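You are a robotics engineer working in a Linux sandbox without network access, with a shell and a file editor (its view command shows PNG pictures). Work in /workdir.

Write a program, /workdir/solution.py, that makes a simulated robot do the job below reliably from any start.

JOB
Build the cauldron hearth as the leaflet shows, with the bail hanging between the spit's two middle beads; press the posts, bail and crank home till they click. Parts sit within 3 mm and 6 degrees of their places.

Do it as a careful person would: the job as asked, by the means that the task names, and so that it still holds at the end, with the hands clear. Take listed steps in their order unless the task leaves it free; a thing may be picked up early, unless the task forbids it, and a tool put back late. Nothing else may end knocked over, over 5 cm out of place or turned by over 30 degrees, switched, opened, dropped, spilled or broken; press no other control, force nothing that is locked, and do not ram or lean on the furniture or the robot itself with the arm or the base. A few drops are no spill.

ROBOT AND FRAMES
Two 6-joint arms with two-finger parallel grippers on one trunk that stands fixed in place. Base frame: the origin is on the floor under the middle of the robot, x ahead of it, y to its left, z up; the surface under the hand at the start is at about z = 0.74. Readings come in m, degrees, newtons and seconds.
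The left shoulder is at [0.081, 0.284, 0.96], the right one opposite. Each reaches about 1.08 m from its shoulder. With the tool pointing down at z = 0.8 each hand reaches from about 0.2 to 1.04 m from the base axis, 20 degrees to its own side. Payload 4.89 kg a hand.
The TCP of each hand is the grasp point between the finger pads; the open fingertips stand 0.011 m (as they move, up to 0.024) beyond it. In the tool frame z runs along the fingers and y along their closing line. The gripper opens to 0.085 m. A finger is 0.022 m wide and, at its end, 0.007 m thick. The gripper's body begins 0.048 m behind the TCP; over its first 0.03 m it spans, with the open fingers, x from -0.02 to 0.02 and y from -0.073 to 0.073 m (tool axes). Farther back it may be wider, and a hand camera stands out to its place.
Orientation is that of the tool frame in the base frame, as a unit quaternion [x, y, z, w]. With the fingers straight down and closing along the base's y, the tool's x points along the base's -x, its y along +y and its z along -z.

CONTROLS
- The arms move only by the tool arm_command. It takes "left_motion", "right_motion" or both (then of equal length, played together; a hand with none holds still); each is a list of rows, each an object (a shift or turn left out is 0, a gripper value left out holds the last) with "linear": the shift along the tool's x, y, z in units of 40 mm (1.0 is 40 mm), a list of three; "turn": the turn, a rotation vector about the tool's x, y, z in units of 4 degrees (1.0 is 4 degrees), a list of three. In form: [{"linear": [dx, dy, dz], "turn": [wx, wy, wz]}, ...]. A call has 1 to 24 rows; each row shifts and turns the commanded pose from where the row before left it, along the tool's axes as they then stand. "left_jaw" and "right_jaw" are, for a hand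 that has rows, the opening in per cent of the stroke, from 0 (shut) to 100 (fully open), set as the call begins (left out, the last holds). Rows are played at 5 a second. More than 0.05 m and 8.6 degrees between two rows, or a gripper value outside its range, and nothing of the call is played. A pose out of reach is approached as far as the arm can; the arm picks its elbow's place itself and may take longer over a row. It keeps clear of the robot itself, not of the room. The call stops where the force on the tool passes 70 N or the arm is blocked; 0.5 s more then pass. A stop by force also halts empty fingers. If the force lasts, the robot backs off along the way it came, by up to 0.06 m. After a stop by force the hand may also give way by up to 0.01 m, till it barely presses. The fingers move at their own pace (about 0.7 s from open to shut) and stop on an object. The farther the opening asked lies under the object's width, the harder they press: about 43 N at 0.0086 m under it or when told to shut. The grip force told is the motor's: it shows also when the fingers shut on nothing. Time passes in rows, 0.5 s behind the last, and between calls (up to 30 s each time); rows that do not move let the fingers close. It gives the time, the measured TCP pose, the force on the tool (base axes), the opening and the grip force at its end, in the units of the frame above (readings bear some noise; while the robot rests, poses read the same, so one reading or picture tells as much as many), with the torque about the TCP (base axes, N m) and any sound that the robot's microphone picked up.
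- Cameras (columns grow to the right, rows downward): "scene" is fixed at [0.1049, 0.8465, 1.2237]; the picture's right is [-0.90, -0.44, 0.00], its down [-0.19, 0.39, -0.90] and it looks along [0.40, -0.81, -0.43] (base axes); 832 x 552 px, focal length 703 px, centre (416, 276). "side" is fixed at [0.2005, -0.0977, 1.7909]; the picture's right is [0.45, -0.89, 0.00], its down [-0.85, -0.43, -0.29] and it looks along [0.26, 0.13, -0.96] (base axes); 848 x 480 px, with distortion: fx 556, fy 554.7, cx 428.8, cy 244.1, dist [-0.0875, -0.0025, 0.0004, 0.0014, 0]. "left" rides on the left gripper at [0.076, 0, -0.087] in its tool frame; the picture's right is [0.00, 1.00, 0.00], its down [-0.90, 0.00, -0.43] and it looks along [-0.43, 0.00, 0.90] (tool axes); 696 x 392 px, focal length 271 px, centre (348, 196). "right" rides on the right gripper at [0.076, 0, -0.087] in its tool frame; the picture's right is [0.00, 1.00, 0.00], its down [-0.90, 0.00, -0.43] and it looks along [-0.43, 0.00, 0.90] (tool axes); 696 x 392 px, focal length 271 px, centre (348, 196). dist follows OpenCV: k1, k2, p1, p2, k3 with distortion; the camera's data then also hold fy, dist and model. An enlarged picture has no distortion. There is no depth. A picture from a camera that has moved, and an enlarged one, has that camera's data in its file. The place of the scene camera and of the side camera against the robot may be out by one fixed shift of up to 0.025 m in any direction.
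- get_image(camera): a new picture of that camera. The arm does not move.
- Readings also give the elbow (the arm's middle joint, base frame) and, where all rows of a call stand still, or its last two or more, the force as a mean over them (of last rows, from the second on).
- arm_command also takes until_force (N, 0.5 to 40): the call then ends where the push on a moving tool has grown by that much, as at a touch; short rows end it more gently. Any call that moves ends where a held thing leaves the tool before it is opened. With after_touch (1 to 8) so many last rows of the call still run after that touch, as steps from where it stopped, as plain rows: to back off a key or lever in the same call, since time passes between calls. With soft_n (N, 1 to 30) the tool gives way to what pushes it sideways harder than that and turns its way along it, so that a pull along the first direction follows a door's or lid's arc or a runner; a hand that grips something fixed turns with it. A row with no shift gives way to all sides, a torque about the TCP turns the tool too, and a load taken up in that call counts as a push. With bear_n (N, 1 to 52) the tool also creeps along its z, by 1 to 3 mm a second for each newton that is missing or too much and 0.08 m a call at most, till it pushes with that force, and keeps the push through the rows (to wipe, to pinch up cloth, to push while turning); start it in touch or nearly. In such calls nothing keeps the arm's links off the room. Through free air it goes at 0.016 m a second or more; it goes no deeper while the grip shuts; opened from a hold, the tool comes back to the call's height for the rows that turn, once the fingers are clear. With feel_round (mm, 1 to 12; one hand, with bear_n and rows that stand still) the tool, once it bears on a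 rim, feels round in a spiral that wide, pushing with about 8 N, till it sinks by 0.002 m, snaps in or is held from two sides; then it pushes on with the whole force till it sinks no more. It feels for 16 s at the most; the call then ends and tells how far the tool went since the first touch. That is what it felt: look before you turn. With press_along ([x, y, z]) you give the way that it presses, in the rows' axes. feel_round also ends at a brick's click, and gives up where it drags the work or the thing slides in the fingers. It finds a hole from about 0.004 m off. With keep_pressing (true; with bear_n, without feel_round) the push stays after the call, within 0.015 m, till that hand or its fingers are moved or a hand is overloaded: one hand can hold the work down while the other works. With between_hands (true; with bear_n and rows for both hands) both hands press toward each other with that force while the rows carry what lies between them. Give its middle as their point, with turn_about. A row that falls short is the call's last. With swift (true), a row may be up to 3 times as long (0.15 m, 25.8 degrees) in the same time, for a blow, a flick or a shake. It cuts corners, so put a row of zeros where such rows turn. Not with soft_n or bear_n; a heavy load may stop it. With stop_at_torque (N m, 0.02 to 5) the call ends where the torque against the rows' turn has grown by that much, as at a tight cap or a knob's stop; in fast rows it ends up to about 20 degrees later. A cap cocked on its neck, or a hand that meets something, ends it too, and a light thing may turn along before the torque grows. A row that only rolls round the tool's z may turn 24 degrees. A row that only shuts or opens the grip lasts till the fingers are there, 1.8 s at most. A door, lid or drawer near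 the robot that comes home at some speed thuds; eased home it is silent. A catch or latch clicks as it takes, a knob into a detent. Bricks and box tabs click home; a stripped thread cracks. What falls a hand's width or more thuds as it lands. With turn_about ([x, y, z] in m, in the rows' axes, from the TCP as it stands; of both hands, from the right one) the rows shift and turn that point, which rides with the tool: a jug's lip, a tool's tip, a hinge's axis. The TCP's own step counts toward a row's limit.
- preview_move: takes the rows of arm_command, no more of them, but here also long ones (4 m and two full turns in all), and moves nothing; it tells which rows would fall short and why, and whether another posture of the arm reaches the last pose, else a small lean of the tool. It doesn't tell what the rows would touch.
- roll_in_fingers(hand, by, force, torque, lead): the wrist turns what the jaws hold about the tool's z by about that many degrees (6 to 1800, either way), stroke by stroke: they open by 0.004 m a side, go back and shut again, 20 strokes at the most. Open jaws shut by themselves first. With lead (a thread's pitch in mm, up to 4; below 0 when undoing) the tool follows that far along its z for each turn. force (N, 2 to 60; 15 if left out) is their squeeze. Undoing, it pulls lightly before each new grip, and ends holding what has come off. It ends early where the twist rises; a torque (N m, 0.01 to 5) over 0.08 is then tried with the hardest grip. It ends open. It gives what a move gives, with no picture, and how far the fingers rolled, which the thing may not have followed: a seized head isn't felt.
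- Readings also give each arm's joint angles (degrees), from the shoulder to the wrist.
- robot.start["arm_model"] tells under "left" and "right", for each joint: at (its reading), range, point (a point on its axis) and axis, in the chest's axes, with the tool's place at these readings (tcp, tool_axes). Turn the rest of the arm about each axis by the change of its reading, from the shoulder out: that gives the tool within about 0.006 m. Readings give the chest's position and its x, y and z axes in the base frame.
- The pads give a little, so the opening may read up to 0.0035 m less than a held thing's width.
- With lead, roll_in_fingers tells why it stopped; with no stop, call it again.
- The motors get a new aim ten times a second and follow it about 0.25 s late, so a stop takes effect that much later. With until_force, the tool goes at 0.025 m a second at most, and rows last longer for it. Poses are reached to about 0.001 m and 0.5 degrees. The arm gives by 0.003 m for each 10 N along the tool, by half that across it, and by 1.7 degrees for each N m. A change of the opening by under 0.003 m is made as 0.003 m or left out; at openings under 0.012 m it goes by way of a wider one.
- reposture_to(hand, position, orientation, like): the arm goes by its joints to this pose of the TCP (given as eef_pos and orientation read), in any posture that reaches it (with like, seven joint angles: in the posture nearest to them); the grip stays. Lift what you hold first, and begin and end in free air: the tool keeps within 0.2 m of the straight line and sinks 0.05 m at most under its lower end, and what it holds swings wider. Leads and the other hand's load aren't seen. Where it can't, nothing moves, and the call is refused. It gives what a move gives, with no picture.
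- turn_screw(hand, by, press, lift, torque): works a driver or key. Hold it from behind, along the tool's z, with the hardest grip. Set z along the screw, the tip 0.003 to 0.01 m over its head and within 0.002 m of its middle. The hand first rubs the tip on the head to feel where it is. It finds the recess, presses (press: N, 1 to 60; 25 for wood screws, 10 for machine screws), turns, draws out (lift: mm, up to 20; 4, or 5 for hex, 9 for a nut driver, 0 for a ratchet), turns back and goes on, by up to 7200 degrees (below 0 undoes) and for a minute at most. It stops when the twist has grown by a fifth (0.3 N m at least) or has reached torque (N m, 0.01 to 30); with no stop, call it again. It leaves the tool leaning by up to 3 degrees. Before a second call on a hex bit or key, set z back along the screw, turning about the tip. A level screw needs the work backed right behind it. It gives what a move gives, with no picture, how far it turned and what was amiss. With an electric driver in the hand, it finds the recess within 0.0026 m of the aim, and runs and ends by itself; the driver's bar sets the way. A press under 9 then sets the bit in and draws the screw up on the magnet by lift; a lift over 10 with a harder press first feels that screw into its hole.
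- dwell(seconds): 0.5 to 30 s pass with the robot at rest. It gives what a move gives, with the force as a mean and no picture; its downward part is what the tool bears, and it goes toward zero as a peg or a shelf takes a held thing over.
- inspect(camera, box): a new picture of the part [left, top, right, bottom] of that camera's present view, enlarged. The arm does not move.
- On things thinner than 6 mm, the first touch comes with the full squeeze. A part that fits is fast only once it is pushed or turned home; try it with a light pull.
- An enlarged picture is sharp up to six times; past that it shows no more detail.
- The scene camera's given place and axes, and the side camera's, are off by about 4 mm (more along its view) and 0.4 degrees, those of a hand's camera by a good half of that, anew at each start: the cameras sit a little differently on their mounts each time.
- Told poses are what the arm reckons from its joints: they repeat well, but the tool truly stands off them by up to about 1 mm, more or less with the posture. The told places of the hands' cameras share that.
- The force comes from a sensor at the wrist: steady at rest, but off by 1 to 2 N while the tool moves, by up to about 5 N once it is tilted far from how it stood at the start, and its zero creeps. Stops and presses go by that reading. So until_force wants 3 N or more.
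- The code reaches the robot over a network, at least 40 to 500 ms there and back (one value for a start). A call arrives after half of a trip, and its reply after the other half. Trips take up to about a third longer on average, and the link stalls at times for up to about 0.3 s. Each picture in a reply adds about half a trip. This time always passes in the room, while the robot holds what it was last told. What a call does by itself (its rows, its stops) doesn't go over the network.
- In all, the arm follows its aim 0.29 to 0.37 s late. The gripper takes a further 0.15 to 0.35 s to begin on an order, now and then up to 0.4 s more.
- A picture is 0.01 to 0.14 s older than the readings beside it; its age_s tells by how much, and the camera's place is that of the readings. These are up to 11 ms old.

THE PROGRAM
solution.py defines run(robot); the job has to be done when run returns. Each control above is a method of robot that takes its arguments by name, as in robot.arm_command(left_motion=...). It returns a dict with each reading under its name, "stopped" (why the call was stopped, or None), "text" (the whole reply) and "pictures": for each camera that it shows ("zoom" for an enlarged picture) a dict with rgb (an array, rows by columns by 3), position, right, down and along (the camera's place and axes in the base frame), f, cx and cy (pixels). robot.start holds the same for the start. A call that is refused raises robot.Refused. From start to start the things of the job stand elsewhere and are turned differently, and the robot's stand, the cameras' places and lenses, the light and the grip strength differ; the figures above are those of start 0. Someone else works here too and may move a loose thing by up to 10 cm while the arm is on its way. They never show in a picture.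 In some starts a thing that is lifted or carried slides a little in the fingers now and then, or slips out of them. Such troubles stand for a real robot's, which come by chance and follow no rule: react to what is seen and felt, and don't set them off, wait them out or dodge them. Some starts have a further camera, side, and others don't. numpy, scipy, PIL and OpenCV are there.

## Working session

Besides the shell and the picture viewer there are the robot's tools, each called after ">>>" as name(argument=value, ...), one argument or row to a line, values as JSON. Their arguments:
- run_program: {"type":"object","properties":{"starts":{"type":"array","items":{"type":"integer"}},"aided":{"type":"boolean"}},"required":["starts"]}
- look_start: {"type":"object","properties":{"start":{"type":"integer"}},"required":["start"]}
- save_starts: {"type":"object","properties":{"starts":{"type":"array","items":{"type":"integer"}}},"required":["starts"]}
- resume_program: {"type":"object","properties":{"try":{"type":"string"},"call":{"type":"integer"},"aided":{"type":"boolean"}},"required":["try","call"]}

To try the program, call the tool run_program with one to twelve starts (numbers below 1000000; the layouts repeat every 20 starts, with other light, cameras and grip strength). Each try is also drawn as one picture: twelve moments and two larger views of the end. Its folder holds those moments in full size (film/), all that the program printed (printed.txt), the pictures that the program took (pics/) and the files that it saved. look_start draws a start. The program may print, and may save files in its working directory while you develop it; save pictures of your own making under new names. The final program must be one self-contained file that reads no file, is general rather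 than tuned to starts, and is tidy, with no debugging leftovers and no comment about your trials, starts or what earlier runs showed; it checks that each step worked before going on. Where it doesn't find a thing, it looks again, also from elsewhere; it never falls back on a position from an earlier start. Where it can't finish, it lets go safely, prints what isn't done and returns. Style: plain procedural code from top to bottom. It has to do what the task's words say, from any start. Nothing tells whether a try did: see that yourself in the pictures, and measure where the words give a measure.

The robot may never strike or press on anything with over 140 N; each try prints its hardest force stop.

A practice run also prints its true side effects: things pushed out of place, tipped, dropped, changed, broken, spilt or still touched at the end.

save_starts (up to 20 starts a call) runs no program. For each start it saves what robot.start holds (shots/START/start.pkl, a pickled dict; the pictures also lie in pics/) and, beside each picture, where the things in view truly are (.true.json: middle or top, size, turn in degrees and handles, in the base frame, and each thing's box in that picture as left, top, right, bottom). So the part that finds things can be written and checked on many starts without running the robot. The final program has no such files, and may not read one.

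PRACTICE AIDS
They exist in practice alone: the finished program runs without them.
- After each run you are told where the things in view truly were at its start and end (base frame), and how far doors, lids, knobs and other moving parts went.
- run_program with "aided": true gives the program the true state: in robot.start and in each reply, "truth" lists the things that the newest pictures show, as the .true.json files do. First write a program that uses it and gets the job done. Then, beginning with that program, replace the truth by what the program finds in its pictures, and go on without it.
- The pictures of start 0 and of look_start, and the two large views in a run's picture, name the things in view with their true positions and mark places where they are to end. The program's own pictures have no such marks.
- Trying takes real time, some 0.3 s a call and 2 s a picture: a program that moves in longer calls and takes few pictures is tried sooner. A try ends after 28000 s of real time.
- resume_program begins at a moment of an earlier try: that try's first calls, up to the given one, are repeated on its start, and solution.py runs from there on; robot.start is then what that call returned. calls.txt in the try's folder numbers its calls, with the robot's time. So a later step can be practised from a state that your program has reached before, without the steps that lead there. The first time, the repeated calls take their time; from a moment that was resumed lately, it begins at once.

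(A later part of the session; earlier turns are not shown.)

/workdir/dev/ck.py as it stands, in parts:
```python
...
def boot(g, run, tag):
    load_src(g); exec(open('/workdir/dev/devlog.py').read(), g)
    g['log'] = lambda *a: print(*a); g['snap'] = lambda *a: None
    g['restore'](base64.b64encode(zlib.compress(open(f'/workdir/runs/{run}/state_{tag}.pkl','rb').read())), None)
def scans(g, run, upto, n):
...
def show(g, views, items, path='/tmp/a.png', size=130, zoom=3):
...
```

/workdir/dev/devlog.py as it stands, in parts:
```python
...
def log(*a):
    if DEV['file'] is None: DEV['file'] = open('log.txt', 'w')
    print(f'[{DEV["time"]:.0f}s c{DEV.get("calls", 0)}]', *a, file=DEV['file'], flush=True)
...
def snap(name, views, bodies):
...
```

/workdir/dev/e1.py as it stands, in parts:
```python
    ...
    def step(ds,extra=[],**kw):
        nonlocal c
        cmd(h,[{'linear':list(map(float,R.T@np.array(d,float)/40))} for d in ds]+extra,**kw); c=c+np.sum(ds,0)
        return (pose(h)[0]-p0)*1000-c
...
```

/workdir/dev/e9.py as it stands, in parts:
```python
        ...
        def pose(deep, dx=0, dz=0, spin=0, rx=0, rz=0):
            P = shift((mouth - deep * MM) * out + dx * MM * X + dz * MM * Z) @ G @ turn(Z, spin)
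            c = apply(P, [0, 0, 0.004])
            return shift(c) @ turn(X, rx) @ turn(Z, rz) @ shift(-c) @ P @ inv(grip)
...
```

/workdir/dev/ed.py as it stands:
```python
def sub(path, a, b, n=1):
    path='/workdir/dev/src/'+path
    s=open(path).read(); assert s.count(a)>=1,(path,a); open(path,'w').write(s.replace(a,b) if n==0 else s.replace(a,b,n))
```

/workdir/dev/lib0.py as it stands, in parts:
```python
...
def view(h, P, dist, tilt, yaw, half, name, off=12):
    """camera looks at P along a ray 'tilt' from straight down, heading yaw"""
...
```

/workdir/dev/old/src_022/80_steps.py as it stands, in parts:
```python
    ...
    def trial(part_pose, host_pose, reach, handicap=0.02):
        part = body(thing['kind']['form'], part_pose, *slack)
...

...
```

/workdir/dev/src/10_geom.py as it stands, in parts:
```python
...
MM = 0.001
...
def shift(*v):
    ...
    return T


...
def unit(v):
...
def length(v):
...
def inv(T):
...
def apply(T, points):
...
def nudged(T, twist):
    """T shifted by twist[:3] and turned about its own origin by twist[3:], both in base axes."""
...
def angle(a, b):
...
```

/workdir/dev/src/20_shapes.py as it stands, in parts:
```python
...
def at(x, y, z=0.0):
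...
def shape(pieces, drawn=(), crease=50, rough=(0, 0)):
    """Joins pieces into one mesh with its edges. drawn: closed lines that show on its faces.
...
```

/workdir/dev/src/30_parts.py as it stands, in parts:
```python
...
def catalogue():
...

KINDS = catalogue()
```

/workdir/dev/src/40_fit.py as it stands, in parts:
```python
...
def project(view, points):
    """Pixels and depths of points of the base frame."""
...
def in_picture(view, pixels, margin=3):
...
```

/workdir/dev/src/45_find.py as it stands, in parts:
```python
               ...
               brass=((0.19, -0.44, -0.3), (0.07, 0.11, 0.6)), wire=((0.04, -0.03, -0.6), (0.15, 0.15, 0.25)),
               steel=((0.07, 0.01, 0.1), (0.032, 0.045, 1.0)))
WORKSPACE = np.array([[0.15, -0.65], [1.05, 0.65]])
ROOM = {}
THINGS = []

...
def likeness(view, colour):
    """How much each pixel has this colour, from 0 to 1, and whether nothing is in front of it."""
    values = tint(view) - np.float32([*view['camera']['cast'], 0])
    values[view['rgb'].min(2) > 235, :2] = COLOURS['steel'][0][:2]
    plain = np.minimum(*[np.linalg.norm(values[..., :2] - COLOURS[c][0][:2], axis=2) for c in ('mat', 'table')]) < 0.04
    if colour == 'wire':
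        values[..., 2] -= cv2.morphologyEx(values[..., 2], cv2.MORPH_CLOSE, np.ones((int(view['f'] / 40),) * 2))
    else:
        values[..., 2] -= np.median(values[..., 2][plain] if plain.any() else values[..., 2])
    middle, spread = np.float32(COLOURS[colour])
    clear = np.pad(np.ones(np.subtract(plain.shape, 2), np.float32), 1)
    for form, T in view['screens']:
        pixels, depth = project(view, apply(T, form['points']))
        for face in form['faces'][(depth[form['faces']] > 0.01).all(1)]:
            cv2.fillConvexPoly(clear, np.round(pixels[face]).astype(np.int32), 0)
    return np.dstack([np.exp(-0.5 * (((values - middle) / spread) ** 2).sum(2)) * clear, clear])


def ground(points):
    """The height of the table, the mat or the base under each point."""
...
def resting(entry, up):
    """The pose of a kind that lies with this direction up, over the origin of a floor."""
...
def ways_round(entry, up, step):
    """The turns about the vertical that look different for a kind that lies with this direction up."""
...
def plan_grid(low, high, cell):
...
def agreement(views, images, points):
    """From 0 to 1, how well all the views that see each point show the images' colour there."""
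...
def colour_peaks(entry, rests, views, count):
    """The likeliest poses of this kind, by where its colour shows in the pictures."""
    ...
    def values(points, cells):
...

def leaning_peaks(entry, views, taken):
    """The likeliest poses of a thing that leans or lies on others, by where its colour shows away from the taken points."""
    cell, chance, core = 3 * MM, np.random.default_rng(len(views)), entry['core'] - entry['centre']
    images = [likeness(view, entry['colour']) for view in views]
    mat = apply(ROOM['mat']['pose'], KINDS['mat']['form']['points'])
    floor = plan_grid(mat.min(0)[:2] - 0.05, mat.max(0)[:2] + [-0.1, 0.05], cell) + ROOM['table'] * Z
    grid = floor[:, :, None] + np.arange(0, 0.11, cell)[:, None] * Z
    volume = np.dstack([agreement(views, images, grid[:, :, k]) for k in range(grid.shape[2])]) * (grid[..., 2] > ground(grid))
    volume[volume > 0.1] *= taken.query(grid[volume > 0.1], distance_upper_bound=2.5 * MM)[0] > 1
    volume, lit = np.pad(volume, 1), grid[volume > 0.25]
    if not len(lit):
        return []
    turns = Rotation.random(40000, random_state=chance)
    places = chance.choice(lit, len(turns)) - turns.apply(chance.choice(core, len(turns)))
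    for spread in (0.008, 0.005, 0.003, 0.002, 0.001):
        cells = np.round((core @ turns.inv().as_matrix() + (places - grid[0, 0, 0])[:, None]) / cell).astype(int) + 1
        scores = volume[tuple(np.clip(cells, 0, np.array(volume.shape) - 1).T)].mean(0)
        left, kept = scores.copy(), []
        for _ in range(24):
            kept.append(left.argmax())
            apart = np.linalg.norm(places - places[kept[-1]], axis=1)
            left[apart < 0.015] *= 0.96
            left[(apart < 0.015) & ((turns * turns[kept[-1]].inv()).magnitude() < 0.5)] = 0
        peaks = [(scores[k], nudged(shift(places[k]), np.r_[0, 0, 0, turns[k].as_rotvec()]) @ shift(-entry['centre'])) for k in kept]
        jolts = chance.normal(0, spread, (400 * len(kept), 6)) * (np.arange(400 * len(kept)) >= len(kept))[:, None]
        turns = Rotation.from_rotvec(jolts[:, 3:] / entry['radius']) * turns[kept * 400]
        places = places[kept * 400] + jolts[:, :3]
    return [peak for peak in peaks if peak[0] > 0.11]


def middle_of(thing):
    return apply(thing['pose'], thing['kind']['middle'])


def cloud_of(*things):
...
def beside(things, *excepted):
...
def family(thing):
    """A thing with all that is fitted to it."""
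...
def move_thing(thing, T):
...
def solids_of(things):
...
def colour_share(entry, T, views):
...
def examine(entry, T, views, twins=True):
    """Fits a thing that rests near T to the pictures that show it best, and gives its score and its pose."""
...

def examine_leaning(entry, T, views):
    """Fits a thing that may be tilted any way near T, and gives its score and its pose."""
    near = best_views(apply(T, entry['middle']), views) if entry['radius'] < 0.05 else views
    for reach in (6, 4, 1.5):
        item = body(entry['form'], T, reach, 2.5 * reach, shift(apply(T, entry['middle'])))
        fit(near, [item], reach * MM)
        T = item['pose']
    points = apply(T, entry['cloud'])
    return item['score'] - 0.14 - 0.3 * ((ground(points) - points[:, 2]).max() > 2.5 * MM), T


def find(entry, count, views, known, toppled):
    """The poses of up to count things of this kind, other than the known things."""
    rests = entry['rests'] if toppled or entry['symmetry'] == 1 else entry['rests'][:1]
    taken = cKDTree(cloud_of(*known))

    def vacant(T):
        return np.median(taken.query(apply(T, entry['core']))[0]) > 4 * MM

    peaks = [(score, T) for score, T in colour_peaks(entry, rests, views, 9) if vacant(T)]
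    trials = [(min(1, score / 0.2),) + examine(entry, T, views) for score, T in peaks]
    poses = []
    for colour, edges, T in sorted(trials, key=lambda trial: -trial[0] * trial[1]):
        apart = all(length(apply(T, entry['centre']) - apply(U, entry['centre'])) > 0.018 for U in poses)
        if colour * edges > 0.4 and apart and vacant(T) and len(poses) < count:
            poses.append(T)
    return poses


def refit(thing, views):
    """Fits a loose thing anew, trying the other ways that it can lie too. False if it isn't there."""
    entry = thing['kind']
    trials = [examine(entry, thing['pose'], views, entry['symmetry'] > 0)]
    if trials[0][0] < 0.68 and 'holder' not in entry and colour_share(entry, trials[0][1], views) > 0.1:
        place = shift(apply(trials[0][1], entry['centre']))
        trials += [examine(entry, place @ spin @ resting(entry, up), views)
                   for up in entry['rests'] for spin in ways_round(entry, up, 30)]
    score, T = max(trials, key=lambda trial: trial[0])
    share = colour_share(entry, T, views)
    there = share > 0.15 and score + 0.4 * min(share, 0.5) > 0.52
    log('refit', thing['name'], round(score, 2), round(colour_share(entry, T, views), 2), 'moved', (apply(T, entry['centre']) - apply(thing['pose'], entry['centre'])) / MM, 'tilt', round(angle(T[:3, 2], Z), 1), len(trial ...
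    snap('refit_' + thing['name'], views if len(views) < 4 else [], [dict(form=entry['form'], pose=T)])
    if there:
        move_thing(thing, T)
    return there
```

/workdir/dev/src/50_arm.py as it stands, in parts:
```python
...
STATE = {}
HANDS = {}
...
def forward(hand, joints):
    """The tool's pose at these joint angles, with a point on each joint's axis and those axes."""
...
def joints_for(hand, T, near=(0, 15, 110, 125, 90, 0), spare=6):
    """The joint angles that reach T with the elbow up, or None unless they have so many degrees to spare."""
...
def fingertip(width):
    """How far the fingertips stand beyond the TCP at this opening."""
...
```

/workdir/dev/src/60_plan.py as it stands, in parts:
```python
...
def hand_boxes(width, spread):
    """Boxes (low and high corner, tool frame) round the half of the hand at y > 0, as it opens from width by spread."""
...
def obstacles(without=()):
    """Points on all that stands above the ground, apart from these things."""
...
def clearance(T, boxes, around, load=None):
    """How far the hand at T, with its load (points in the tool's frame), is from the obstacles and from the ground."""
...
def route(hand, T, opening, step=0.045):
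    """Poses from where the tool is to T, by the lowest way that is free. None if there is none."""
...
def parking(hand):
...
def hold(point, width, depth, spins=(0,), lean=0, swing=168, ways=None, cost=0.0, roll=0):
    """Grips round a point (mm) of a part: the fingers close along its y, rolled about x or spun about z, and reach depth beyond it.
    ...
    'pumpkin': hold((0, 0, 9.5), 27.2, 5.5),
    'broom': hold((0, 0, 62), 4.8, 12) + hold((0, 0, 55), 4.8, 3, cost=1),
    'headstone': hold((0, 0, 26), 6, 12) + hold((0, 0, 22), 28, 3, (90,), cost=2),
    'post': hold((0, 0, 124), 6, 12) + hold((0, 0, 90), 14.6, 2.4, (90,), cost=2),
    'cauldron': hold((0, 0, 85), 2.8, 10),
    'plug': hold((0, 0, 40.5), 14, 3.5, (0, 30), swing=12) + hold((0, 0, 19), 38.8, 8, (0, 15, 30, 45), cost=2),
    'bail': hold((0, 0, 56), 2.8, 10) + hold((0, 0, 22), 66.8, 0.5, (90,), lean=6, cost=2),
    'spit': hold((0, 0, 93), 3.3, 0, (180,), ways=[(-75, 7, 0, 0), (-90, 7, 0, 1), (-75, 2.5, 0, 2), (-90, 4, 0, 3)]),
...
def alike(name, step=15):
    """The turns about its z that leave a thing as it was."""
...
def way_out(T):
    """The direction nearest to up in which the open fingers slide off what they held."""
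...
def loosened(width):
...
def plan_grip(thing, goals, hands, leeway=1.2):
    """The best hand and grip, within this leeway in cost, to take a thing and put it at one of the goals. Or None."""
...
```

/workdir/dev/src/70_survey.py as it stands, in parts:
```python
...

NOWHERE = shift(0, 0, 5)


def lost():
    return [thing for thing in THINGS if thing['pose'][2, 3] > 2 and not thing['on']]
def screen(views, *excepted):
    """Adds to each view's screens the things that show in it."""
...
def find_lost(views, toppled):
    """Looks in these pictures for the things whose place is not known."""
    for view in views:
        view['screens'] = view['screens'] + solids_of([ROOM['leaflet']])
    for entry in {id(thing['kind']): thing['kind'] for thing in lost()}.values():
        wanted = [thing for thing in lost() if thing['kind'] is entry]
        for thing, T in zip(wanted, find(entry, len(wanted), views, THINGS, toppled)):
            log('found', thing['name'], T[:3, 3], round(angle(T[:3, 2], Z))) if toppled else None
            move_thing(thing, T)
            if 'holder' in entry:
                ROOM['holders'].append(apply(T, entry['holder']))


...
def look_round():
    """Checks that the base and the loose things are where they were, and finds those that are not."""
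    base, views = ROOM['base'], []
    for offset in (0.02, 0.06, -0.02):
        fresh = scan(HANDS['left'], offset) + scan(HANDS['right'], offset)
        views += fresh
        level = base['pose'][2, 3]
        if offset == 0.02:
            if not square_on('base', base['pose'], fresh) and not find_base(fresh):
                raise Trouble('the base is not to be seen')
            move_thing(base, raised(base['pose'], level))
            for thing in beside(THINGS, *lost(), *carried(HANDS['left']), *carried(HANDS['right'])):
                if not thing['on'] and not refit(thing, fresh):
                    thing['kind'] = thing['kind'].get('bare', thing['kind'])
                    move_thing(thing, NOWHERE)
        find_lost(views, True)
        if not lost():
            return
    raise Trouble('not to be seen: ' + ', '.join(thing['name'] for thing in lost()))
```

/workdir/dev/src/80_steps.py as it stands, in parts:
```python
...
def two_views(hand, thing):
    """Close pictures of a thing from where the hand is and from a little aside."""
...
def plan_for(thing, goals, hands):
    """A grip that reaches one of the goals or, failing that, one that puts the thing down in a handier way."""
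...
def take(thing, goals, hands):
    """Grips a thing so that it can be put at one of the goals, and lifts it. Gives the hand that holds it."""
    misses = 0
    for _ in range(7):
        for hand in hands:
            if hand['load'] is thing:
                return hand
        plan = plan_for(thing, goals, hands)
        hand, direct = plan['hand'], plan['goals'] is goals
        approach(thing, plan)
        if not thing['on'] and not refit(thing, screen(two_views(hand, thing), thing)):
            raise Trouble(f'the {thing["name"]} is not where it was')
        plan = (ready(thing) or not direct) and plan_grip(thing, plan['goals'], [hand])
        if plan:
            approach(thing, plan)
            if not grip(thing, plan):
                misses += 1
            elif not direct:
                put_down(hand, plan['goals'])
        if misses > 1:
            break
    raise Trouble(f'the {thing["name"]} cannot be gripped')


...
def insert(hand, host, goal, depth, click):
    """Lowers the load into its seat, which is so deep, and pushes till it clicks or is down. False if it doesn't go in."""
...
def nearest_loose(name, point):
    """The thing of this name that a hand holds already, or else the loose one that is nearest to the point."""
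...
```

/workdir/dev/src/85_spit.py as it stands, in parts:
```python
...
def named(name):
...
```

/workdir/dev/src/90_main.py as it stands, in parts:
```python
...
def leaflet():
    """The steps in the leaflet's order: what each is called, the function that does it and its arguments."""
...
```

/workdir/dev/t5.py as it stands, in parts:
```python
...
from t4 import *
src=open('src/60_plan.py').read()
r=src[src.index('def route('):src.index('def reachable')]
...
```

View /tmp/a.png

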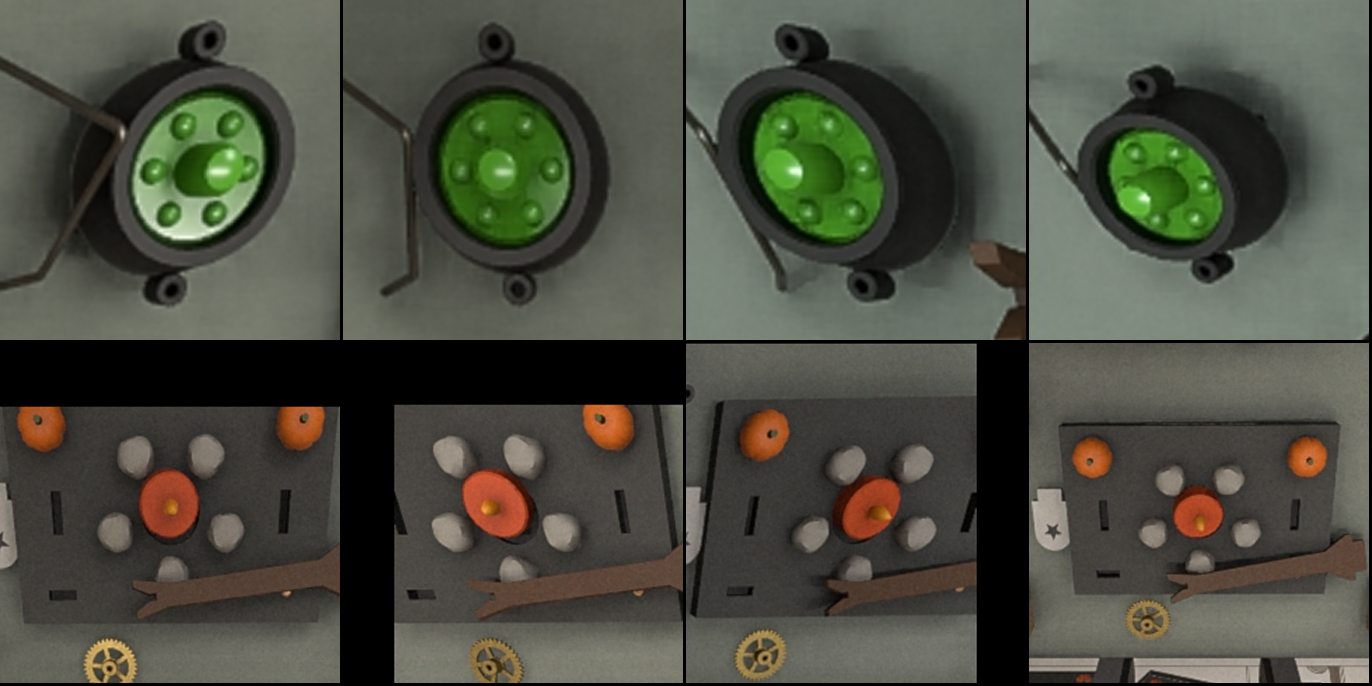

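```bash
cd /workdir/dev; python3 - <<'E'
import re
s=open('src/45_find.py').read()
a=s.index('def leaning_peaks'); b=s.index('def middle_of')
new='''def leaning_peaks(entry, views, taken, low, high):
    """The likeliest poses of a thing that leans or lies on others, by where its colour shows away from the taken points."""
    cell, chance, core = 3 * MM, np.random.default_rng(len(views)), entry['core'] - entry['centre']
    images = [likeness(view, entry['colour']) for view in views]
    grid = plan_grid(low[:2], high[:2], cell)[:, :, None] + (ROOM['table'] + np.arange(0, 0.11, cell)[:, None]) * Z
    volume = np.dstack([agreement(views, images, grid[:, :, k]) for k in range(grid.shape[2])])
    volume *= (grid[..., 2] > ground(grid)) & (apply(inv(ROOM['leaflet']['pose']), grid)[..., 0] < -5 * MM)
    volume[volume > 0.1] *= taken.query(grid[volume > 0.1], distance_upper_bound=2.5 * MM)[0] > 1
    volume, lit = np.pad(volume, 1), grid[volume > max(0.2, 0.5 * volume.max())]
    if not len(lit):
        return []
    # Each first guess puts two points of the thing on two lit cells that are as far apart.
    pairs, spans = chance.choice(core, (2, 400000)), chance.choice(lit, (2, 400000))
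    misfit = abs(np.linalg.norm(pairs[1] - pairs[0], axis=1) - np.linalg.norm(spans[1] - spans[0], axis=1))
    pairs, spans = pairs[:, misfit.argsort()[:30000]], spans[:, misfit.argsort()[:30000]]
    turns = random_turns(spans[1] - spans[0], chance) * random_turns(pairs[1] - pairs[0], chance).inv()
    places = spans[0] - turns.apply(pairs[0])
    for spread in (0.005, 0.003, 0.002, 0.001, 0.001):
        cells = np.round((core @ turns.inv().as_matrix() + (places - grid[0, 0, 0])[:, None]) / cell).astype(int) + 1
        scores = volume[tuple(np.clip(cells, 0, np.array(volume.shape) - 1).T)].mean(0)
        left, kept = scores.copy(), []
        for _ in range(24):
            kept.append(left.argmax())
            apart = np.linalg.norm(places - places[kept[-1]], axis=1)
            left[apart < 0.015] *= 0.96
            left[(apart < 0.015) & ((turns * turns[kept[-1]].inv()).magnitude() < 0.5)] = 0
        peaks = [(scores[k], nudged(shift(places[k]), np.r_[0, 0, 0, turns[k].as_rotvec()]) @ shift(-entry['centre'])) for k in kept]
        jolts = chance.normal(0, spread, (400 * len(kept), 6)) * (np.arange(400 * len(kept)) >= len(kept))[:, None]
        turns = Rotation.from_rotvec(jolts[:, 3:] / entry['radius']) * turns[kept * 400]
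        places = places[kept * 400] + jolts[:, :3]
    return [peak for peak in peaks if peak[0] > 0.11]


def random_turns(directions, chance):
    """Turns that bring the z axis into each of these directions, and are otherwise left to chance."""
    z = unit(directions + chance.normal(0, 0.1 * MM, directions.shape))
    y = unit(np.cross(z, chance.normal(size=z.shape)))
    return Rotation.from_matrix(np.stack([np.cross(y, z), y, z], -1))


'''
open('src/45_find.py','w').write(s[:a]+new+s[b:])
E
cat > t12.py <<'E'
import sys,time; sys.path.insert(0,'/workdir/dev')
from ck import *
RUN,tag,upto,name=sys.argv[1],sys.argv[2],int(sys.argv[3]),sys.argv[4]
boot(globals(),RUN,tag); views=scans(globals(),RUN,upto,12)
t=(lost() or [named(name)])[0]; t['pose']=NOWHERE; e=t['kind']; t0=time.time()
pale=('grey','white','steel')
for v in views: v['screens']=solids_of([ROOM['leaflet']]+[k for k in THINGS if k is not t and k['pose'][2,3]<2 and (k['kind']['colour']==e['colour'] or {k['kind']['colour'],e['colour']}<=set(pale))])
mat=cloud_of(ROOM['mat'])
P=leaning_peaks(e,views,cKDTree(cloud_of(*THINGS)),mat.min(0),mat.max(0)); t1=time.time()
R=sorted([(*examine_leaning(e,T,views),s) for s,T in P],key=lambda r:-r[0])
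print(name,len(P),round(t1-t0),round(time.time()-t1))
for s,T,c in R[:5]: print(round(s,2),round(c,2),round(colour_share(e,T,views),2),apply(T,e['middle']),T[:3,2].round(2))
show(globals(),views,[(e,R[0][1])],f'/tmp/s_{name}.png',*((200,1.5) if name=='post' else (100,3)))
E
cat > /tmp/all.sh <<'E'
cd /workdir; export OMP_NUM_THREADS=1 OPENBLAS_NUM_THREADS=1
(python3 dev/t12.py 026_start11 f7 764 headstone; python3 dev/t12.py 026_start11 f14 1626 bail) > /tmp/o1 2>&1 & (python3 dev/t12.py 026_start16 f11 1186 post;  python3 dev/t12.py 026_start16 f1 187 light) > /tmp/o2 2>&1; wait; tail -qn 12 /tmp/o1 /tmp/o2
python3 -c "
import cv2,numpy as np
ims=[cv2.imread(f'/tmp/s_{n}.png') for n in ('headstone','bail','post')]
cv2.imwrite('/tmp/a.png',np.vstack([cv2.resize(i,(1000,250)) for i in ims]))"
E
bash /tmp/all.sh
```

```text
headstone 24 3 4
0.6 0.33 0.32 [ 0.625 -0.012  0.796] [-0.01 -0.18  0.98]
0.55 0.35 0.33 [ 0.625 -0.014  0.796] [ 0.03 -0.01 -1.  ]
0.55 0.29 0.3 [ 0.625 -0.014  0.796] [ 0.03 -0.02 -1.  ]
0.54 0.33 0.33 [ 0.625 -0.014  0.796] [ 0.03 -0.01 -1.  ]
0.41 0.31 0.3 [ 0.625 -0.009  0.809] [-0.02  0.03  1.  ]
bail 24 3 2
0.72 0.67 0.09 [ 0.738 -0.126  0.779] [ 0.08  0.94 -0.32]
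0.68 0.59 0.09 [ 0.734 -0.127  0.789] [-0.01  1.   -0.05]
0.68 0.63 0.07 [ 0.736 -0.119  0.785] [-0.15  0.93  0.34]
0.66 0.62 0.08 [ 0.736 -0.094  0.783] [ 0.06 -1.   -0.07]
0.66 0.6 0.08 [ 0.731 -0.116  0.798] [ 0.19  0.77 -0.61]
post 2 3 1
0.64 0.11 0.09 [0.471 0.194 0.775] [ 0.12 -0.98  0.15]
-0.2 0.11 0.1 [0.467 0.198 0.765] [-0.25  0.96 -0.14]
light 24 3 3
0.28 0.46 0.54 [0.425 0.144 0.778] [ 0.22 -0.05  0.97]
0.28 0.47 0.53 [0.425 0.144 0.778] [ 0.22 -0.05  0.97]
0.28 0.49 0.57 [0.425 0.144 0.778] [ 0.22 -0.05  0.97]
0.28 0.5 0.54 [0.425 0.144 0.778] [ 0.22 -0.05  0.97]
0.27 0.48 0.52 [0.425 0.144 0.778] [ 0.22 -0.05  0.97]
```

```bash
cd /workdir/dev; python3 - <<'E'
import sys; sys.path.insert(0,'/workdir/dev')
from ck import *
g={}; R='026_start16'; boot(g,R,'f11'); V=scans(g,R,1186,12)
for v in g['best_views'](np.array([0.471,0.19,0.778]),V):
    t=g['tint'](v)-np.float32([*v['camera']['cast'],0]); plain=np.minimum(*[np.linalg.norm(t[...,:2]-g['COLOURS'][c][0][:2],axis=2) for c in ('mat','table')])<0.04
    u=g['project'](v,np.array([0.471,0.19,0.778]))[0].astype(int); print(t[u[1],u[0]]-[0,0,np.median(t[...,2][plain])])
R='026_start11'; g={}; boot(g,R,'f14'); print(g['ROOM']['leaflet']['pose'][:3,3], g['named']('cauldron')['pose'][:3,3])
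E
grep -a "found post\|refit post" ../runs/026_start1[123]/log.txt | cut -c1-150 | tail -22
```

```text
[ 0.237 -0.084 -0.47 ]
[ 0.271 -0.132 -0.636]
[ 0.3   -0.13  -0.445]
[ 0.253 -0.093 -0.408]
[ 0.749 -0.009  0.749] [ 0.578 -0.16   0.746]
../runs/026_start13/log.txt:[762s c409] refit post 0.82 0.64 moved [ 0.169  0.021 -0.002] tilt 0.2 1
../runs/026_start13/log.txt:[762s c409] refit post 0.82 0.54 moved [ 0.063 -0.139  0.017] tilt 0.1 1
../runs/026_start13/log.txt:[923s c491] refit post 0.81 0.64 moved [-0.074 -0.068 -0.   ] tilt 0.2 1
../runs/026_start13/log.txt:[923s c491] refit post 0.82 0.54 moved [-0.115  0.002 -0.003] tilt 0.1 1
../runs/026_start13/log.txt:[1081s c574] refit post 0.84 0.55 moved [-0.136  0.015  0.006] tilt 0.2 1
../runs/026_start13/log.txt:[1081s c574] refit post 0.81 0.55 moved [-0.021  0.115 -0.004] tilt 0.1 1
../runs/026_start13/log.txt:[1230s c657] refit post 0.8 0.64 moved [0.041 0.09  0.009] tilt 0.2 1
../runs/026_start13/log.txt:[1230s c657] refit post 0.82 0.54 moved [ 0.019 -0.075  0.002] tilt 0.1 1
../runs/026_start13/log.txt:[1382s c743] refit post 0.84 0.59 moved [-0.013 -0.09   0.002] tilt 0.2 1
../runs/026_start13/log.txt:[1382s c743] refit post 0.83 0.53 moved [ 0.046  0.067 -0.002] tilt 0.1 1
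../runs/026_start13/log.txt:[1574s c829] refit post 0.81 0.56 moved [ 0.239 -0.297 -0.047] tilt 0.1 1
../runs/026_start13/log.txt:[1635s c872] refit post 0.44 0.03 moved [0.099 0.425 0.026] tilt 0.3 1
../runs/026_start13/log.txt:[1635s c872] refit post 0.82 0.52 moved [-0.071 -0.058  0.011] tilt 0.1 1
../runs/026_start13/log.txt:[1635s c872] found post [0.423 0.184 0.756] 0
../runs/026_start13/log.txt:[1672s c876] refit post 0.71 0.65 moved [-0.02  -0.348  0.035] tilt 0.1 1
../runs/026_start13/log.txt:[1724s c908] refit post 0.81 0.46 moved [ 0.195 -0.479 -0.053] tilt 0.1 1
../runs/026_start13/log.txt:[1802s c961] refit post -0.02 0.06 moved [4.858 6.333 0.001] tilt 0.2 1
../runs/026_start13/log.txt:[1802s c961] found post [ 0.296 -0.302  0.749] 90
../runs/026_start13/log.txt:[1953s c1043] refit post 0.87 0.15 moved [0.152 0.395 0.054] tilt 89.8 1
../runs/026_start13/log.txt:[1953s c1043] found post [ 0.296 -0.301  0.748] 90
../runs/026_start13/log.txt:[2104s c1125] refit post 0.93 0.15 moved [-0.305 -0.318 -0.395] tilt 90.3 1
../runs/026_start13/log.txt:[2104s c1125] found post [ 0.296 -0.302  0.749] 90
```

```bash
cd /workdir/dev; cat ed.py; python3 - <<'E'
from ed import sub
sub('45_find.py',"""               green=(""","""               bark=((0.27, -0.15, -0.75), (0.09, 0.1, 0.5)), green=(""") if 0 else None
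s=open('src/45_find.py').read()
s=s.replace("""               steel=((0.07, 0.01, 0.1), (0.032, 0.045, 1.0)))""","""               steel=((0.07, 0.01, 0.1), (0.032, 0.045, 1.0)), bark=((0.27, -0.15, -0.75), (0.09, 0.1, 0.5)))
PALE = ('white', 'grey', 'steel')""")
s=s.replace("""            cv2.fillConvexPoly(clear, np.round(pixels[face]).astype(np.int32), 0)
""","""            cv2.fillConvexPoly(clear, np.round(pixels[face]).astype(np.int32), 0)
    clear = cv2.erode(clear, np.ones((int(view['f'] / 90) | 1,) * 2))
""")
s=s.replace('''def leaning_peaks(entry, views, taken, low, high):
    """The likeliest poses of a thing that leans or lies on others, by where its colour shows away from the taken points."""
''','''def leaning_peaks(entry, views, taken):
    """The likeliest poses of a thing that leans or lies on others, by where its colour shows away from the taken points."""
''').replace("""    grid = plan_grid(low[:2], high[:2], cell)[:, :, None]""","""    mat = cloud_of(ROOM['mat'])[:, :2]
    grid = plan_grid(mat.min(0), mat.max(0), cell)[:, :, None]""").replace("[..., 0] < -5 * MM)","[..., 0] < -10 * MM)")
s=s.replace("""    points = apply(T, entry['cloud'])
    return item['score'] - 0.14 - 0.3 * ((ground(points) - points[:, 2]).max() > 2.5 * MM), T
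""","""    points = apply(T, entry['cloud'])
    sunk = points[:, 2].min() < ROOM['table'] or np.median(points[:, 2] - ground(points)) < 0
    return item['score'] - 0.14 - 0.3 * sunk, T
""")
a=s.index('def find('); 
s=s[:a]+'''def find(entry, count, views, toppled):
    """The poses of up to count things of this kind, other than those whose places are known."""
    rests = entry['rests'] if toppled or entry['symmetry'] == 1 else entry['rests'][:1]
    taken = cKDTree(cloud_of(*THINGS))

    def vacant(T):
        return np.median(taken.query(apply(T, entry['core']))[0]) > 4 * MM

    def rated(peaks, examination):
        trials = [(min(1, score / 0.2), *examination(entry, T, views)) for score, T in peaks if vacant(T)]
        return [(colour * edges, T) for colour, edges, T in trials if vacant(T)]

    trials, poses = rated(colour_peaks(entry, rests, views, 9), examine), []
    if toppled and 'holder' not in entry and sum(score > 0.68 for score, _ in trials) < count:
        similar = [t for t in THINGS if t['kind']['colour'] in (PALE if entry['colour'] in PALE else [entry['colour']])]
        views = [dict(view, screens=view['screens'] + solids_of(similar)) for view in views]
        trials += rated(leaning_peaks(entry, views, taken), examine_leaning)
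    for score, T in sorted(trials, key=lambda trial: -trial[0]):
        apart = all(length(apply(T, entry['centre']) - apply(U, entry['centre'])) > 0.018 for U in poses)
        if score > 0.4 and apart and len(poses) < count:
            poses.append(T)
    return poses


def refit(thing, views):
    """Fits a loose thing anew, trying the other ways that it can lie too. One that isn't there counts as lost."""
    entry = thing['kind']
    trials = [examine(entry, thing['pose'], views, entry['symmetry'] > 0)]
    if trials[0][0] < 0.72 and 'holder' not in entry:
        trials.append(examine_leaning(entry, thing['pose'], views))
        if max(score for score, _ in trials) < 0.68 and colour_share(entry, trials[0][1], views) > 0.1:
            place = shift(apply(trials[0][1], entry['centre']))
            trials += [examine(entry, place @ spin @ resting(entry, up), views)
                       for up in entry['rests'] for spin in ways_round(entry, up, 30)]
    score, T = max(trials, key=lambda trial: trial[0])
    share = colour_share(entry, T, views)
    there = share > 0.15 and score + 0.4 * min(share, 0.5) > 0.52
    log('refit', thing['name'], round(score, 2), round(share, 2), 'moved', (apply(T, entry['centre']) - apply(thing['pose'], entry['centre'])) / MM, 'tilt', round(angle(T[:3, 2], Z), 1), len(trials), 'LEANS' * (len(trials) > 1 and T is trials[1][1]))
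    snap('refit_' + thing['name'], views if len(views) < 4 else [], [dict(form=entry['form'], pose=T)])
    move_thing(thing, T if there else NOWHERE)
    return there
'''
s=s.replace("ROOM = {}\n","NOWHERE = shift(0, 0, 5)\nROOM = {}\n")
open('src/45_find.py','w').write(s)
s=open('src/30_parts.py').read()
s=s.replace("KINDS = catalogue()","KINDS = catalogue()\nKINDS['post']['bare']['colour'] = 'bark'")
open('src/30_parts.py','w').write(s)
s=open('src/70_survey.py').read()
s=s.replace("NOWHERE = shift(0, 0, 5)\n\n\n","").replace("find(entry, len(wanted), views, THINGS, toppled)","find(entry, len(wanted), views, toppled)")
open('src/70_survey.py','w').write(s)
E
sed -n 1,22p src/70_survey.py; grep -a "found\|refit\|TROUBLE" ../runs/025_start*/log.txt | grep -a -v "refit.* 0\.[5-9][0-9]* 0\.[2-9]" | cut -c13-190 | head -30
```

```text
def sub(path, a, b, n=1):
    path='/workdir/dev/src/'+path
    s=open(path).read(); assert s.count(a)>=1,(path,a); open(path,'w').write(s.replace(a,b) if n==0 else s.replace(a,b,n))


# ---------------------------------------------------------------- looking round

KIT = {'light': 1, 'pumpkin': 2, 'plug': 1, 'cauldron': 1, 'spit': 1, 'broom': 1, 'post': 2, 'bail': 1, 'big gear': 1,
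       'crank': 1, 'headstone': 1, 'little gear': 1, 'stone': 5}


def lost():
    return [thing for thing in THINGS if thing['pose'][2, 3] > 2 and not thing['on']]


def screen(views, *excepted):
    """Adds to each view's screens the things that show in it."""
    for view in views:
        shown = [t for t in beside(THINGS, *excepted) if in_picture(view, project(view, cloud_of(t)[::9])[0]).any()]
        view['screens'] = view['screens'] + solids_of(shown + [ROOM['leaflet']])
    return views


def scan(hand, offset):
    """Pictures of the hand's half of the table from high above."""
start0/log.txt:[132s c56] refit light 0.47 0.55 moved [ 0.28  -0.509  1.185] tilt 12.7 26
start0/log.txt:[415s c231] TROUBLE the left hand was stopped: stopped in row 11 (left hand): the held thing left the tool; the commanded pose is now the measured one ['attempt', 
start0/log.txt:[461s c263] refit headstone 0.48 0.09 moved [0.089 0.11  0.078] tilt 0.3 1
start0/log.txt:[566s c315] TROUBLE not to be seen: headstone ['attempt', 'look_round']
start0/log.txt:[715s c397] TROUBLE not to be seen: headstone ['attempt', 'look_round']
start0/log.txt:[864s c479] TROUBLE not to be seen: headstone ['attempt', 'look_round']
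start0/log.txt:[1013s c561] TROUBLE not to be seen: headstone ['attempt', 'look_round']
start0/log.txt:[1162s c643] TROUBLE not to be seen: headstone ['attempt', 'look_round']
start10/log.txt:[182s c89] refit stone 0.49 0.56 moved [-0.836  1.86  -0.002] tilt 0.0 15
start10/log.txt:[806s c471] TROUBLE the left hand was stopped: stopped in row 7 (left hand): the held thing left the tool; the commanded pose is now the measured one ['attempt', 
start10/log.txt:[1022s c582] TROUBLE the right hand was stopped: stopped in row 1 (right hand): the held thing left the tool; the commanded pose is now the measured one ['attempt
start10/log.txt:[1072s c616] refit big gear 0.03 0.0 moved [ 3.482 -2.421 -0.049] tilt 0.0 1
start10/log.txt:[1072s c616] found big gear [ 0.531 -0.177  0.746] 0
start10/log.txt:[1098s c628] TROUBLE the right hand has no free way ['attempt', 'slide_on', 'start_on', 'line_up', 'travel']
start11/log.txt:[870s c507] refit cauldron 0.71 0.19 moved [-0.01   0.427  0.03 ] tilt 0.1 1
start14/log.txt:[362s c201] TROUBLE the stone is not held in a way that lets it be put in its place ['attempt', 'fit_in', 'choose']
start14/log.txt:[421s c238] refit pumpkin 0.08 0.0 moved [-0.426 -3.763  1.972] tilt 0.5 1
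start14/log.txt:[421s c238] found pumpkin [0.419 0.313 0.746] 0
start14/log.txt:[897s c516] TROUBLE the left hand was stopped: stopped in row 7 (left hand): the held thing left the tool; the commanded pose is now the measured one ['attempt', 
start15/log.txt:[230s c104] refit stone 0.49 0.63 moved [1.098 0.085 0.019] tilt 0.0 15
start15/log.txt:[278s c132] refit stone 0.48 0.54 moved [ 1.135 -0.512  0.033] tilt 0.0 15
start15/log.txt:[334s c161] refit stone 0.43 0.53 moved [ 1.793  0.008 -0.003] tilt 0.0 15
start15/log.txt:[334s c161] TROUBLE the stone is not where it was ['attempt', 'fit_in', 'take']
start15/log.txt:[396s c195] refit stone 0.4 0.79 moved [ 1.339  1.59  -0.009] tilt 0.0 15
start15/log.txt:[396s c195] found stone [0.625 0.26  0.746] 0
start15/log.txt:[436s c201] refit stone 0.42 0.58 moved [ 0.539 -1.482  0.003] tilt 0.0 15
start15/log.txt:[436s c201] TROUBLE the stone is not where it was ['attempt', 'fit_in', 'take']
start15/log.txt:[495s c234] refit stone 0.47 0.74 moved [-1.35  -0.904  0.003] tilt 0.0 15
start15/log.txt:[537s c241] refit stone 0.42 0.54 moved [ 1.632 -0.302  0.002] tilt 0.0 15
start15/log.txt:[537s c241] TROUBLE the stone is not where it was ['attempt', 'fit_in', 'take']
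```

```bash
cd /workdir/dev; python3 - <<'E'
from ed import sub
sub('45_find.py','''def examine_leaning(entry, T, views):
    """Fits a thing that may be tilted any way near T, and gives its score and its pose."""''','''def examine_leaning(entry, T, views, without=()):
    """Fits a thing that leans or lies on others near T, and gives its score and its pose."""''')
sub('45_find.py','''    return item['score'] - 0.14 - 0.3 * sunk, T''','''    props = np.r_[obstacles(without).data, cloud_of(ROOM['base'])]
    return item['score'] - 0.14 - 0.3 * (sunk or cKDTree(props).query(points)[0].min() > 4 * MM), T''')
sub('45_find.py',"examine_leaning(entry, thing['pose'], views))","examine_leaning(entry, thing['pose'], views, family(thing)))")
sub('45_find.py',"One that isn't there counts as lost.","False if it isn't there.")
sub('45_find.py',"""    move_thing(thing, T if there else NOWHERE)
""","""    if there:
        move_thing(thing, T)
""")
sub('45_find.py',"NOWHERE = shift(0, 0, 5)\n","")
sub('70_survey.py',"""'stone': 5}

""","""'stone': 5}
NOWHERE = shift(0, 0, 5)

""")
sub('70_survey.py','''    """Adds to each view's screens the things that show in it."""
    for view in views:
        shown = [t for t in beside(THINGS, *excepted) if in_picture(view, project(view, cloud_of(t)[::9])[0]).any()]
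        view['screens'] = view['screens'] + solids_of(shown + [ROOM['leaflet']])
    return views
''','''    """The views with the things that show in them added to their screens."""
    def shown(view):
        return [t for t in beside(THINGS, *excepted) if in_picture(view, project(view, cloud_of(t)[::9])[0]).any()]

    return [dict(view, screens=view['screens'] + solids_of(shown(view) + [ROOM['leaflet']])) for view in views]
''')
sub('70_survey.py','''    for view in views:
        view['screens'] = view['screens'] + solids_of([ROOM['leaflet']])
    for entry''','''    views = screen(views, *THINGS)
    for entry''')
sub('70_survey.py',"base, views = ROOM['base'], []\n    for offset in (0.02","base, views = ROOM['base'], STATE.pop('close views', [])\n    for offset in (0.02")
sub('70_survey.py',"not refit(thing, fresh)","not refit(thing, views)")
sub('80_steps.py',"""        if not thing['on'] and not refit(thing, screen(two_views(hand, thing), thing)):
""","""        views = [] if thing['on'] else two_views(hand, thing)
        if views and not refit(thing, screen(views, thing)):
            STATE['close views'] = views
""")
E
cat > t12.py <<'E'
import sys,time; sys.path.insert(0,'/workdir/dev')
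from ck import *
RUN,tag,upto,name=sys.argv[1],sys.argv[2],int(sys.argv[3]),sys.argv[4]
boot(globals(),RUN,tag); views=scans(globals(),RUN,upto,12)
t=(lost() or [named(name)])[0]; t['pose']=NOWHERE; e=t['kind']; t0=time.time()
find_lost(views,True); T=t['pose']; print(name, round(time.time()-t0), apply(T,e['middle']),T[:3,2].round(2))
if not lost():
    refit(t,views)
    show(globals(),views,[(e,T)],f'/tmp/s_{name}.png',*((200,1.5) if name=='post' else (100,3)))
E
bash /tmp/all.sh
```

```text
found headstone [ 0.625 -0.014  0.781] 2
headstone 14 [ 0.625 -0.014  0.797] [-0.03  0.    1.  ]
refit headstone 0.69 0.35 moved [-0.007  0.015  0.004] tilt 1.6 2 LEANS
found bail [ 0.584 -0.22   0.746] 38
bail 11 [ 0.576 -0.202  0.771] [-0.24  0.56  0.79]
refit bail 0.66 0.54 moved [-0.01  -0.005  0.003] tilt 37.6 20 LEANS
found post [0.463 0.26  0.765] 82
post 26 [0.471 0.194 0.775] [ 0.12 -0.98  0.14]
refit post 0.64 0.63 moved [-0.044 -0.014 -0.029] tilt 81.7 20 LEANS
found light [0.422 0.145 0.762] 13
light 9 [0.425 0.144 0.779] [ 0.22 -0.06  0.97]
refit light 0.56 0.53 moved [ 0.286 -0.084 -0.32 ] tilt 15.0 27 LEANS
```

View /tmp/a.png

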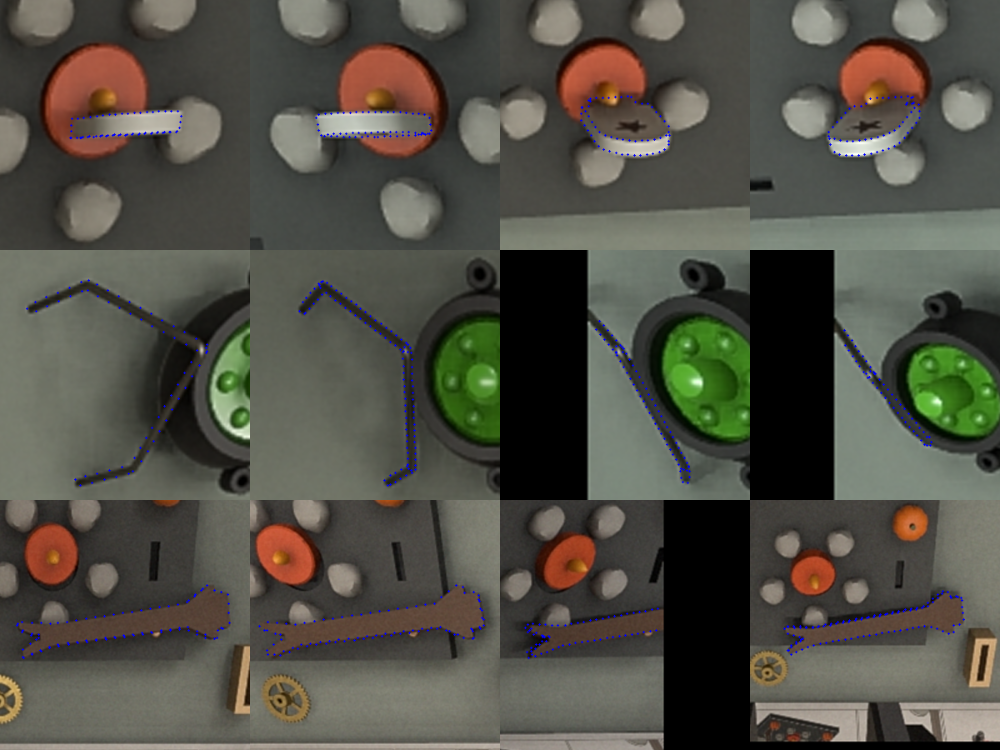

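```bash
cd /workdir/dev; python3 - <<'E'
from ed import sub
sub('60_plan.py',"""hold((0, 0, 55), 4.8, 3, cost=1),""","""[grip for z in (55, 80, 42) for grip in hold((0, 0, z), 4.8, 3, cost=1 + (z != 55))],""")
sub('60_plan.py',"""hold((0, 0, 22), 28, 3, (90,), cost=2),""","""hold((0, 0, 22), 28, 3, (90,), cost=2) + hold((0, 0, 8), 28, 3, (90,), cost=3)
    + hold((0, 0, 15.3), 49.7, 3, cost=4, roll=90),""")
sub('60_plan.py',"""hold((0, 0, 90), 14.6, 2.4, (90,), cost=2),""","""hold((0, 0, 90), 6, 8, cost=2)
    + [grip for z in (90, 65, 108, 38) for grip in hold((0, 0, z), 16.4 - z / 50, 2.4, (90,), cost=2 + abs(z - 90) / 25)],""")
sub('60_plan.py',"""    'bail': hold((0, 0, 56), 2.8, 10) + hold((0, 0, 22), 66.8, 0.5, (90,), lean=6, cost=2),""",
"""    'bail': hold((0, 0, 56), 2.8, 10) + hold((0, 0, 20), 66.8, 5, (90,), cost=2)
    + [grip for x in (16, -16) for grip in hold((x, 0, 44), 2.8, 4, cost=2)]
    + hold((0, 0, 20), 66.8, 0, (90,), ways=[(a + b, 0.2, 10.8 * np.sign(a), 6) for a in (32, -32, 44, -44) for b in (90, -90)]),""")
E
cat > t13.py <<'E'
import sys,time; sys.path.insert(0,'/workdir/dev')
from ck import *
def case(RUN,tag,upto,name):
    g={}; boot(g,RUN,tag); globals().update(g)
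    k=int(tag[1:])-1; step=leaflet()[k]
    if lost(): find_lost(scans(g,RUN,upto,12),True)
    if step[1] is fit_in:
        _,_,name,host,goal,*_=step; thing=nearest_loose(name,(host['pose']@goal)[:3,3]); goals=[host['pose']@goal@s for s in alike(name)]
    for h in HANDS.values():
        h['barred']=[]; h['load']=None; h['pose']=h['aim']=parking(h); h['joints']=joints_for(h,h['pose'])
    t0=time.time()
    try: p=plan_for(thing,goals,list(HANDS.values()))
    except Trouble as e: print(RUN,name,e); return
    T=p['pose']; h=p['hand']
    tips = apply(T, [0, 0, fingertip(p['width'])]); height = max(0.045, cloud_of(*family(thing))[:, 2].max() - tips[2] + 0.025)
    A=shift(way_out(T)*height)@T; r=route(h,A,loosened(p['width']+4*MM))
    print(RUN,name,h['name'],'direct' if p['goals'] is goals else 'via','cost',round(p['cost'],1),'tilt',round(angle(T[:3,2],-Z)),'w',p['width'],'pt',apply(p['tool'],[0,0,fingertip(p['width'])])/MM,'route',r and len(r),round(time.time()-t0),'s', T[:3,3], T[:3,2])
    return g,thing,p,A
C=[('026_start11','f7',764,'headstone'),('026_start11','f14',1626,'bail'),('026_start16','f11',1186,'post'),('026_start12','f7',0,'headstone'),('026_start16','f7',0,'headstone'),('026_start16','f8',0,'broom'),('026_start12','f14',0,'bail')]
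if __name__=='__main__':
    for k in sys.argv[1:]: case(*C[int(k)])
E
export OMP_NUM_THREADS=1 OPENBLAS_NUM_THREADS=1; python3 t13.py 0 1 2 6 > /tmp/o1 2>&1 & python3 t13.py 3 4 5 > /tmp/o2 2>&1; wait; grep -hv ^found /tmp/o1 /tmp/o2 | tail -20
```

```text
026_start11 headstone left direct cost 1.0 tilt 2 w 0.006 pt [ 0.  0. 14.] route 28 0 s [ 0.624 -0.014  0.82 ] [ 0.028 -0.004 -1.   ]
026_start11 bail right direct cost 6.0 tilt 14 w 0.0668 pt [-0.    -3.448 12.992] route 18 1 s [ 0.58  -0.211  0.776] [ 0.091 -0.218 -0.972]
026_start16 post left direct cost 10.9 tilt 25 w 0.015099999999999999 pt [-0.    -0.922 58.604] route 20 1 s [0.466 0.193 0.797] [ 0.144  0.394 -0.908]
026_start12 bail right via cost 7.9 tilt 32 w 0.0668 pt [ 0.     5.554 29.265] route 18 3 s [ 0.576 -0.264  0.767] [-0.317  0.427 -0.847]
026_start12 headstone right via cost 14.4 tilt 36 w 0.0497 pt [ 8.567  4.37  15.3  ] route 35 9 s [0.623 0.135 0.77 ] [ 0.58  -0.094 -0.809]
026_start16 headstone right via cost 11.2 tilt 12 w 0.0497 pt [-6.025  0.514 15.3  ] route 31 17 s [0.438 0.026 0.771] [-0.003 -0.206 -0.978]
026_start16 broom left direct cost 14.5 tilt 38 w 0.0048 pt [-3.451  0.    33.023] route 16 6 s [0.509 0.354 0.777] [-0.485 -0.376 -0.79 ]
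```

```bash
cd /workdir/dev; cat > /tmp/q.py <<'E'
import sys; sys.path.insert(0,'/workdir/dev')
from ck import *
boot(globals(),'026_start16','f8')
thing=named('broom'); goals=[ROOM['base']['pose']@at(46,76)@s for s in alike('broom')]
for h in HANDS.values(): h['barred']=[]; h['load']=None; h['pose']=h['aim']=parking(h); h['joints']=joints_for(h,h['pose'])
h=HANDS['right']; p=plan_grip(thing,goals,[h]); T=p['pose']
tips = apply(T, [0, 0, fingertip(p['width'])]); height = max(0.045, cloud_of(*family(thing))[:, 2].max() - tips[2] + 0.025)
A=shift(way_out(T)*height)@T; print(A, joints_for(h,A,spare=2), h['joints'], height)
end=joints_for(h,A,spare=2); start=h['joints']
arc=[forward(h,start+(end-start)*s)[0] for s in np.linspace(0,1,12)]
boxes=hand_boxes(0.02,0.06); around=obstacles()
for P in arc: print(P[:3,3].round(2), P[:3,2].round(2), np.round(clearance(P,boxes,around),3), joints_for(h,P,spare=0) is not None)
print(route(h,A,0.015) is not None)
h['width']=0.015; print(route(h,A,0.015) is not None)
E
python3 /tmp/q.py; grep -a -B3 -A3 "no free way" ../runs/026_start16/log.txt | cut -c1-200 | head -12
```

```text
[1548s c695] refit crank 0.81 0.65 moved [ 0.056 -0.056 -0.005] tilt 90.0 1
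[1548s c695] refit little gear 0.74 0.71 moved [ 0.018 -0.113 -0.004] tilt 0.0 1
[1548s c695] found broom [0.466 0.335 0.757] 95
[1580s c696] TROUBLE the right hand has no free way ['attempt', 'fit_in', 'take', 'approach', 'travel', 'travel']
[1627s c727] refit pumpkin 0.87 0.64 moved [-0.1    0.366 -0.004] tilt 0.1 1
[1627s c727] refit pumpkin 0.84 0.58 moved [ 0.005  0.088 -0.013] tilt 0.1 1
[1627s c727] refit plug 0.62 0.53 moved [-0.078 -0.059 -0.2  ] tilt 0.3 27
--
[1627s c727] refit big gear 0.79 0.66 moved [-0.031  0.211  0.016] tilt 0.0 1
[1627s c727] refit crank 0.77 0.63 moved [-0.045 -0.068 -0.007] tilt 90.0 1
[1627s c727] refit little gear 0.69 0.69 moved [-0.072  0.01  -0.011] tilt 0.0 1
[1659s c728] TROUBLE the right hand has no free way ['attempt', 'fit_in', 'take', 'approach', 'travel', 'travel']Traceback (most recent call last):
  File "/tmp/q.py", line 6, in <module>
    h=HANDS['right']; p=plan_grip(thing,goals,[h]); T=p['pose']
                                                      ~^^^^^^^^
TypeError: 'NoneType' object is not subscriptable
```

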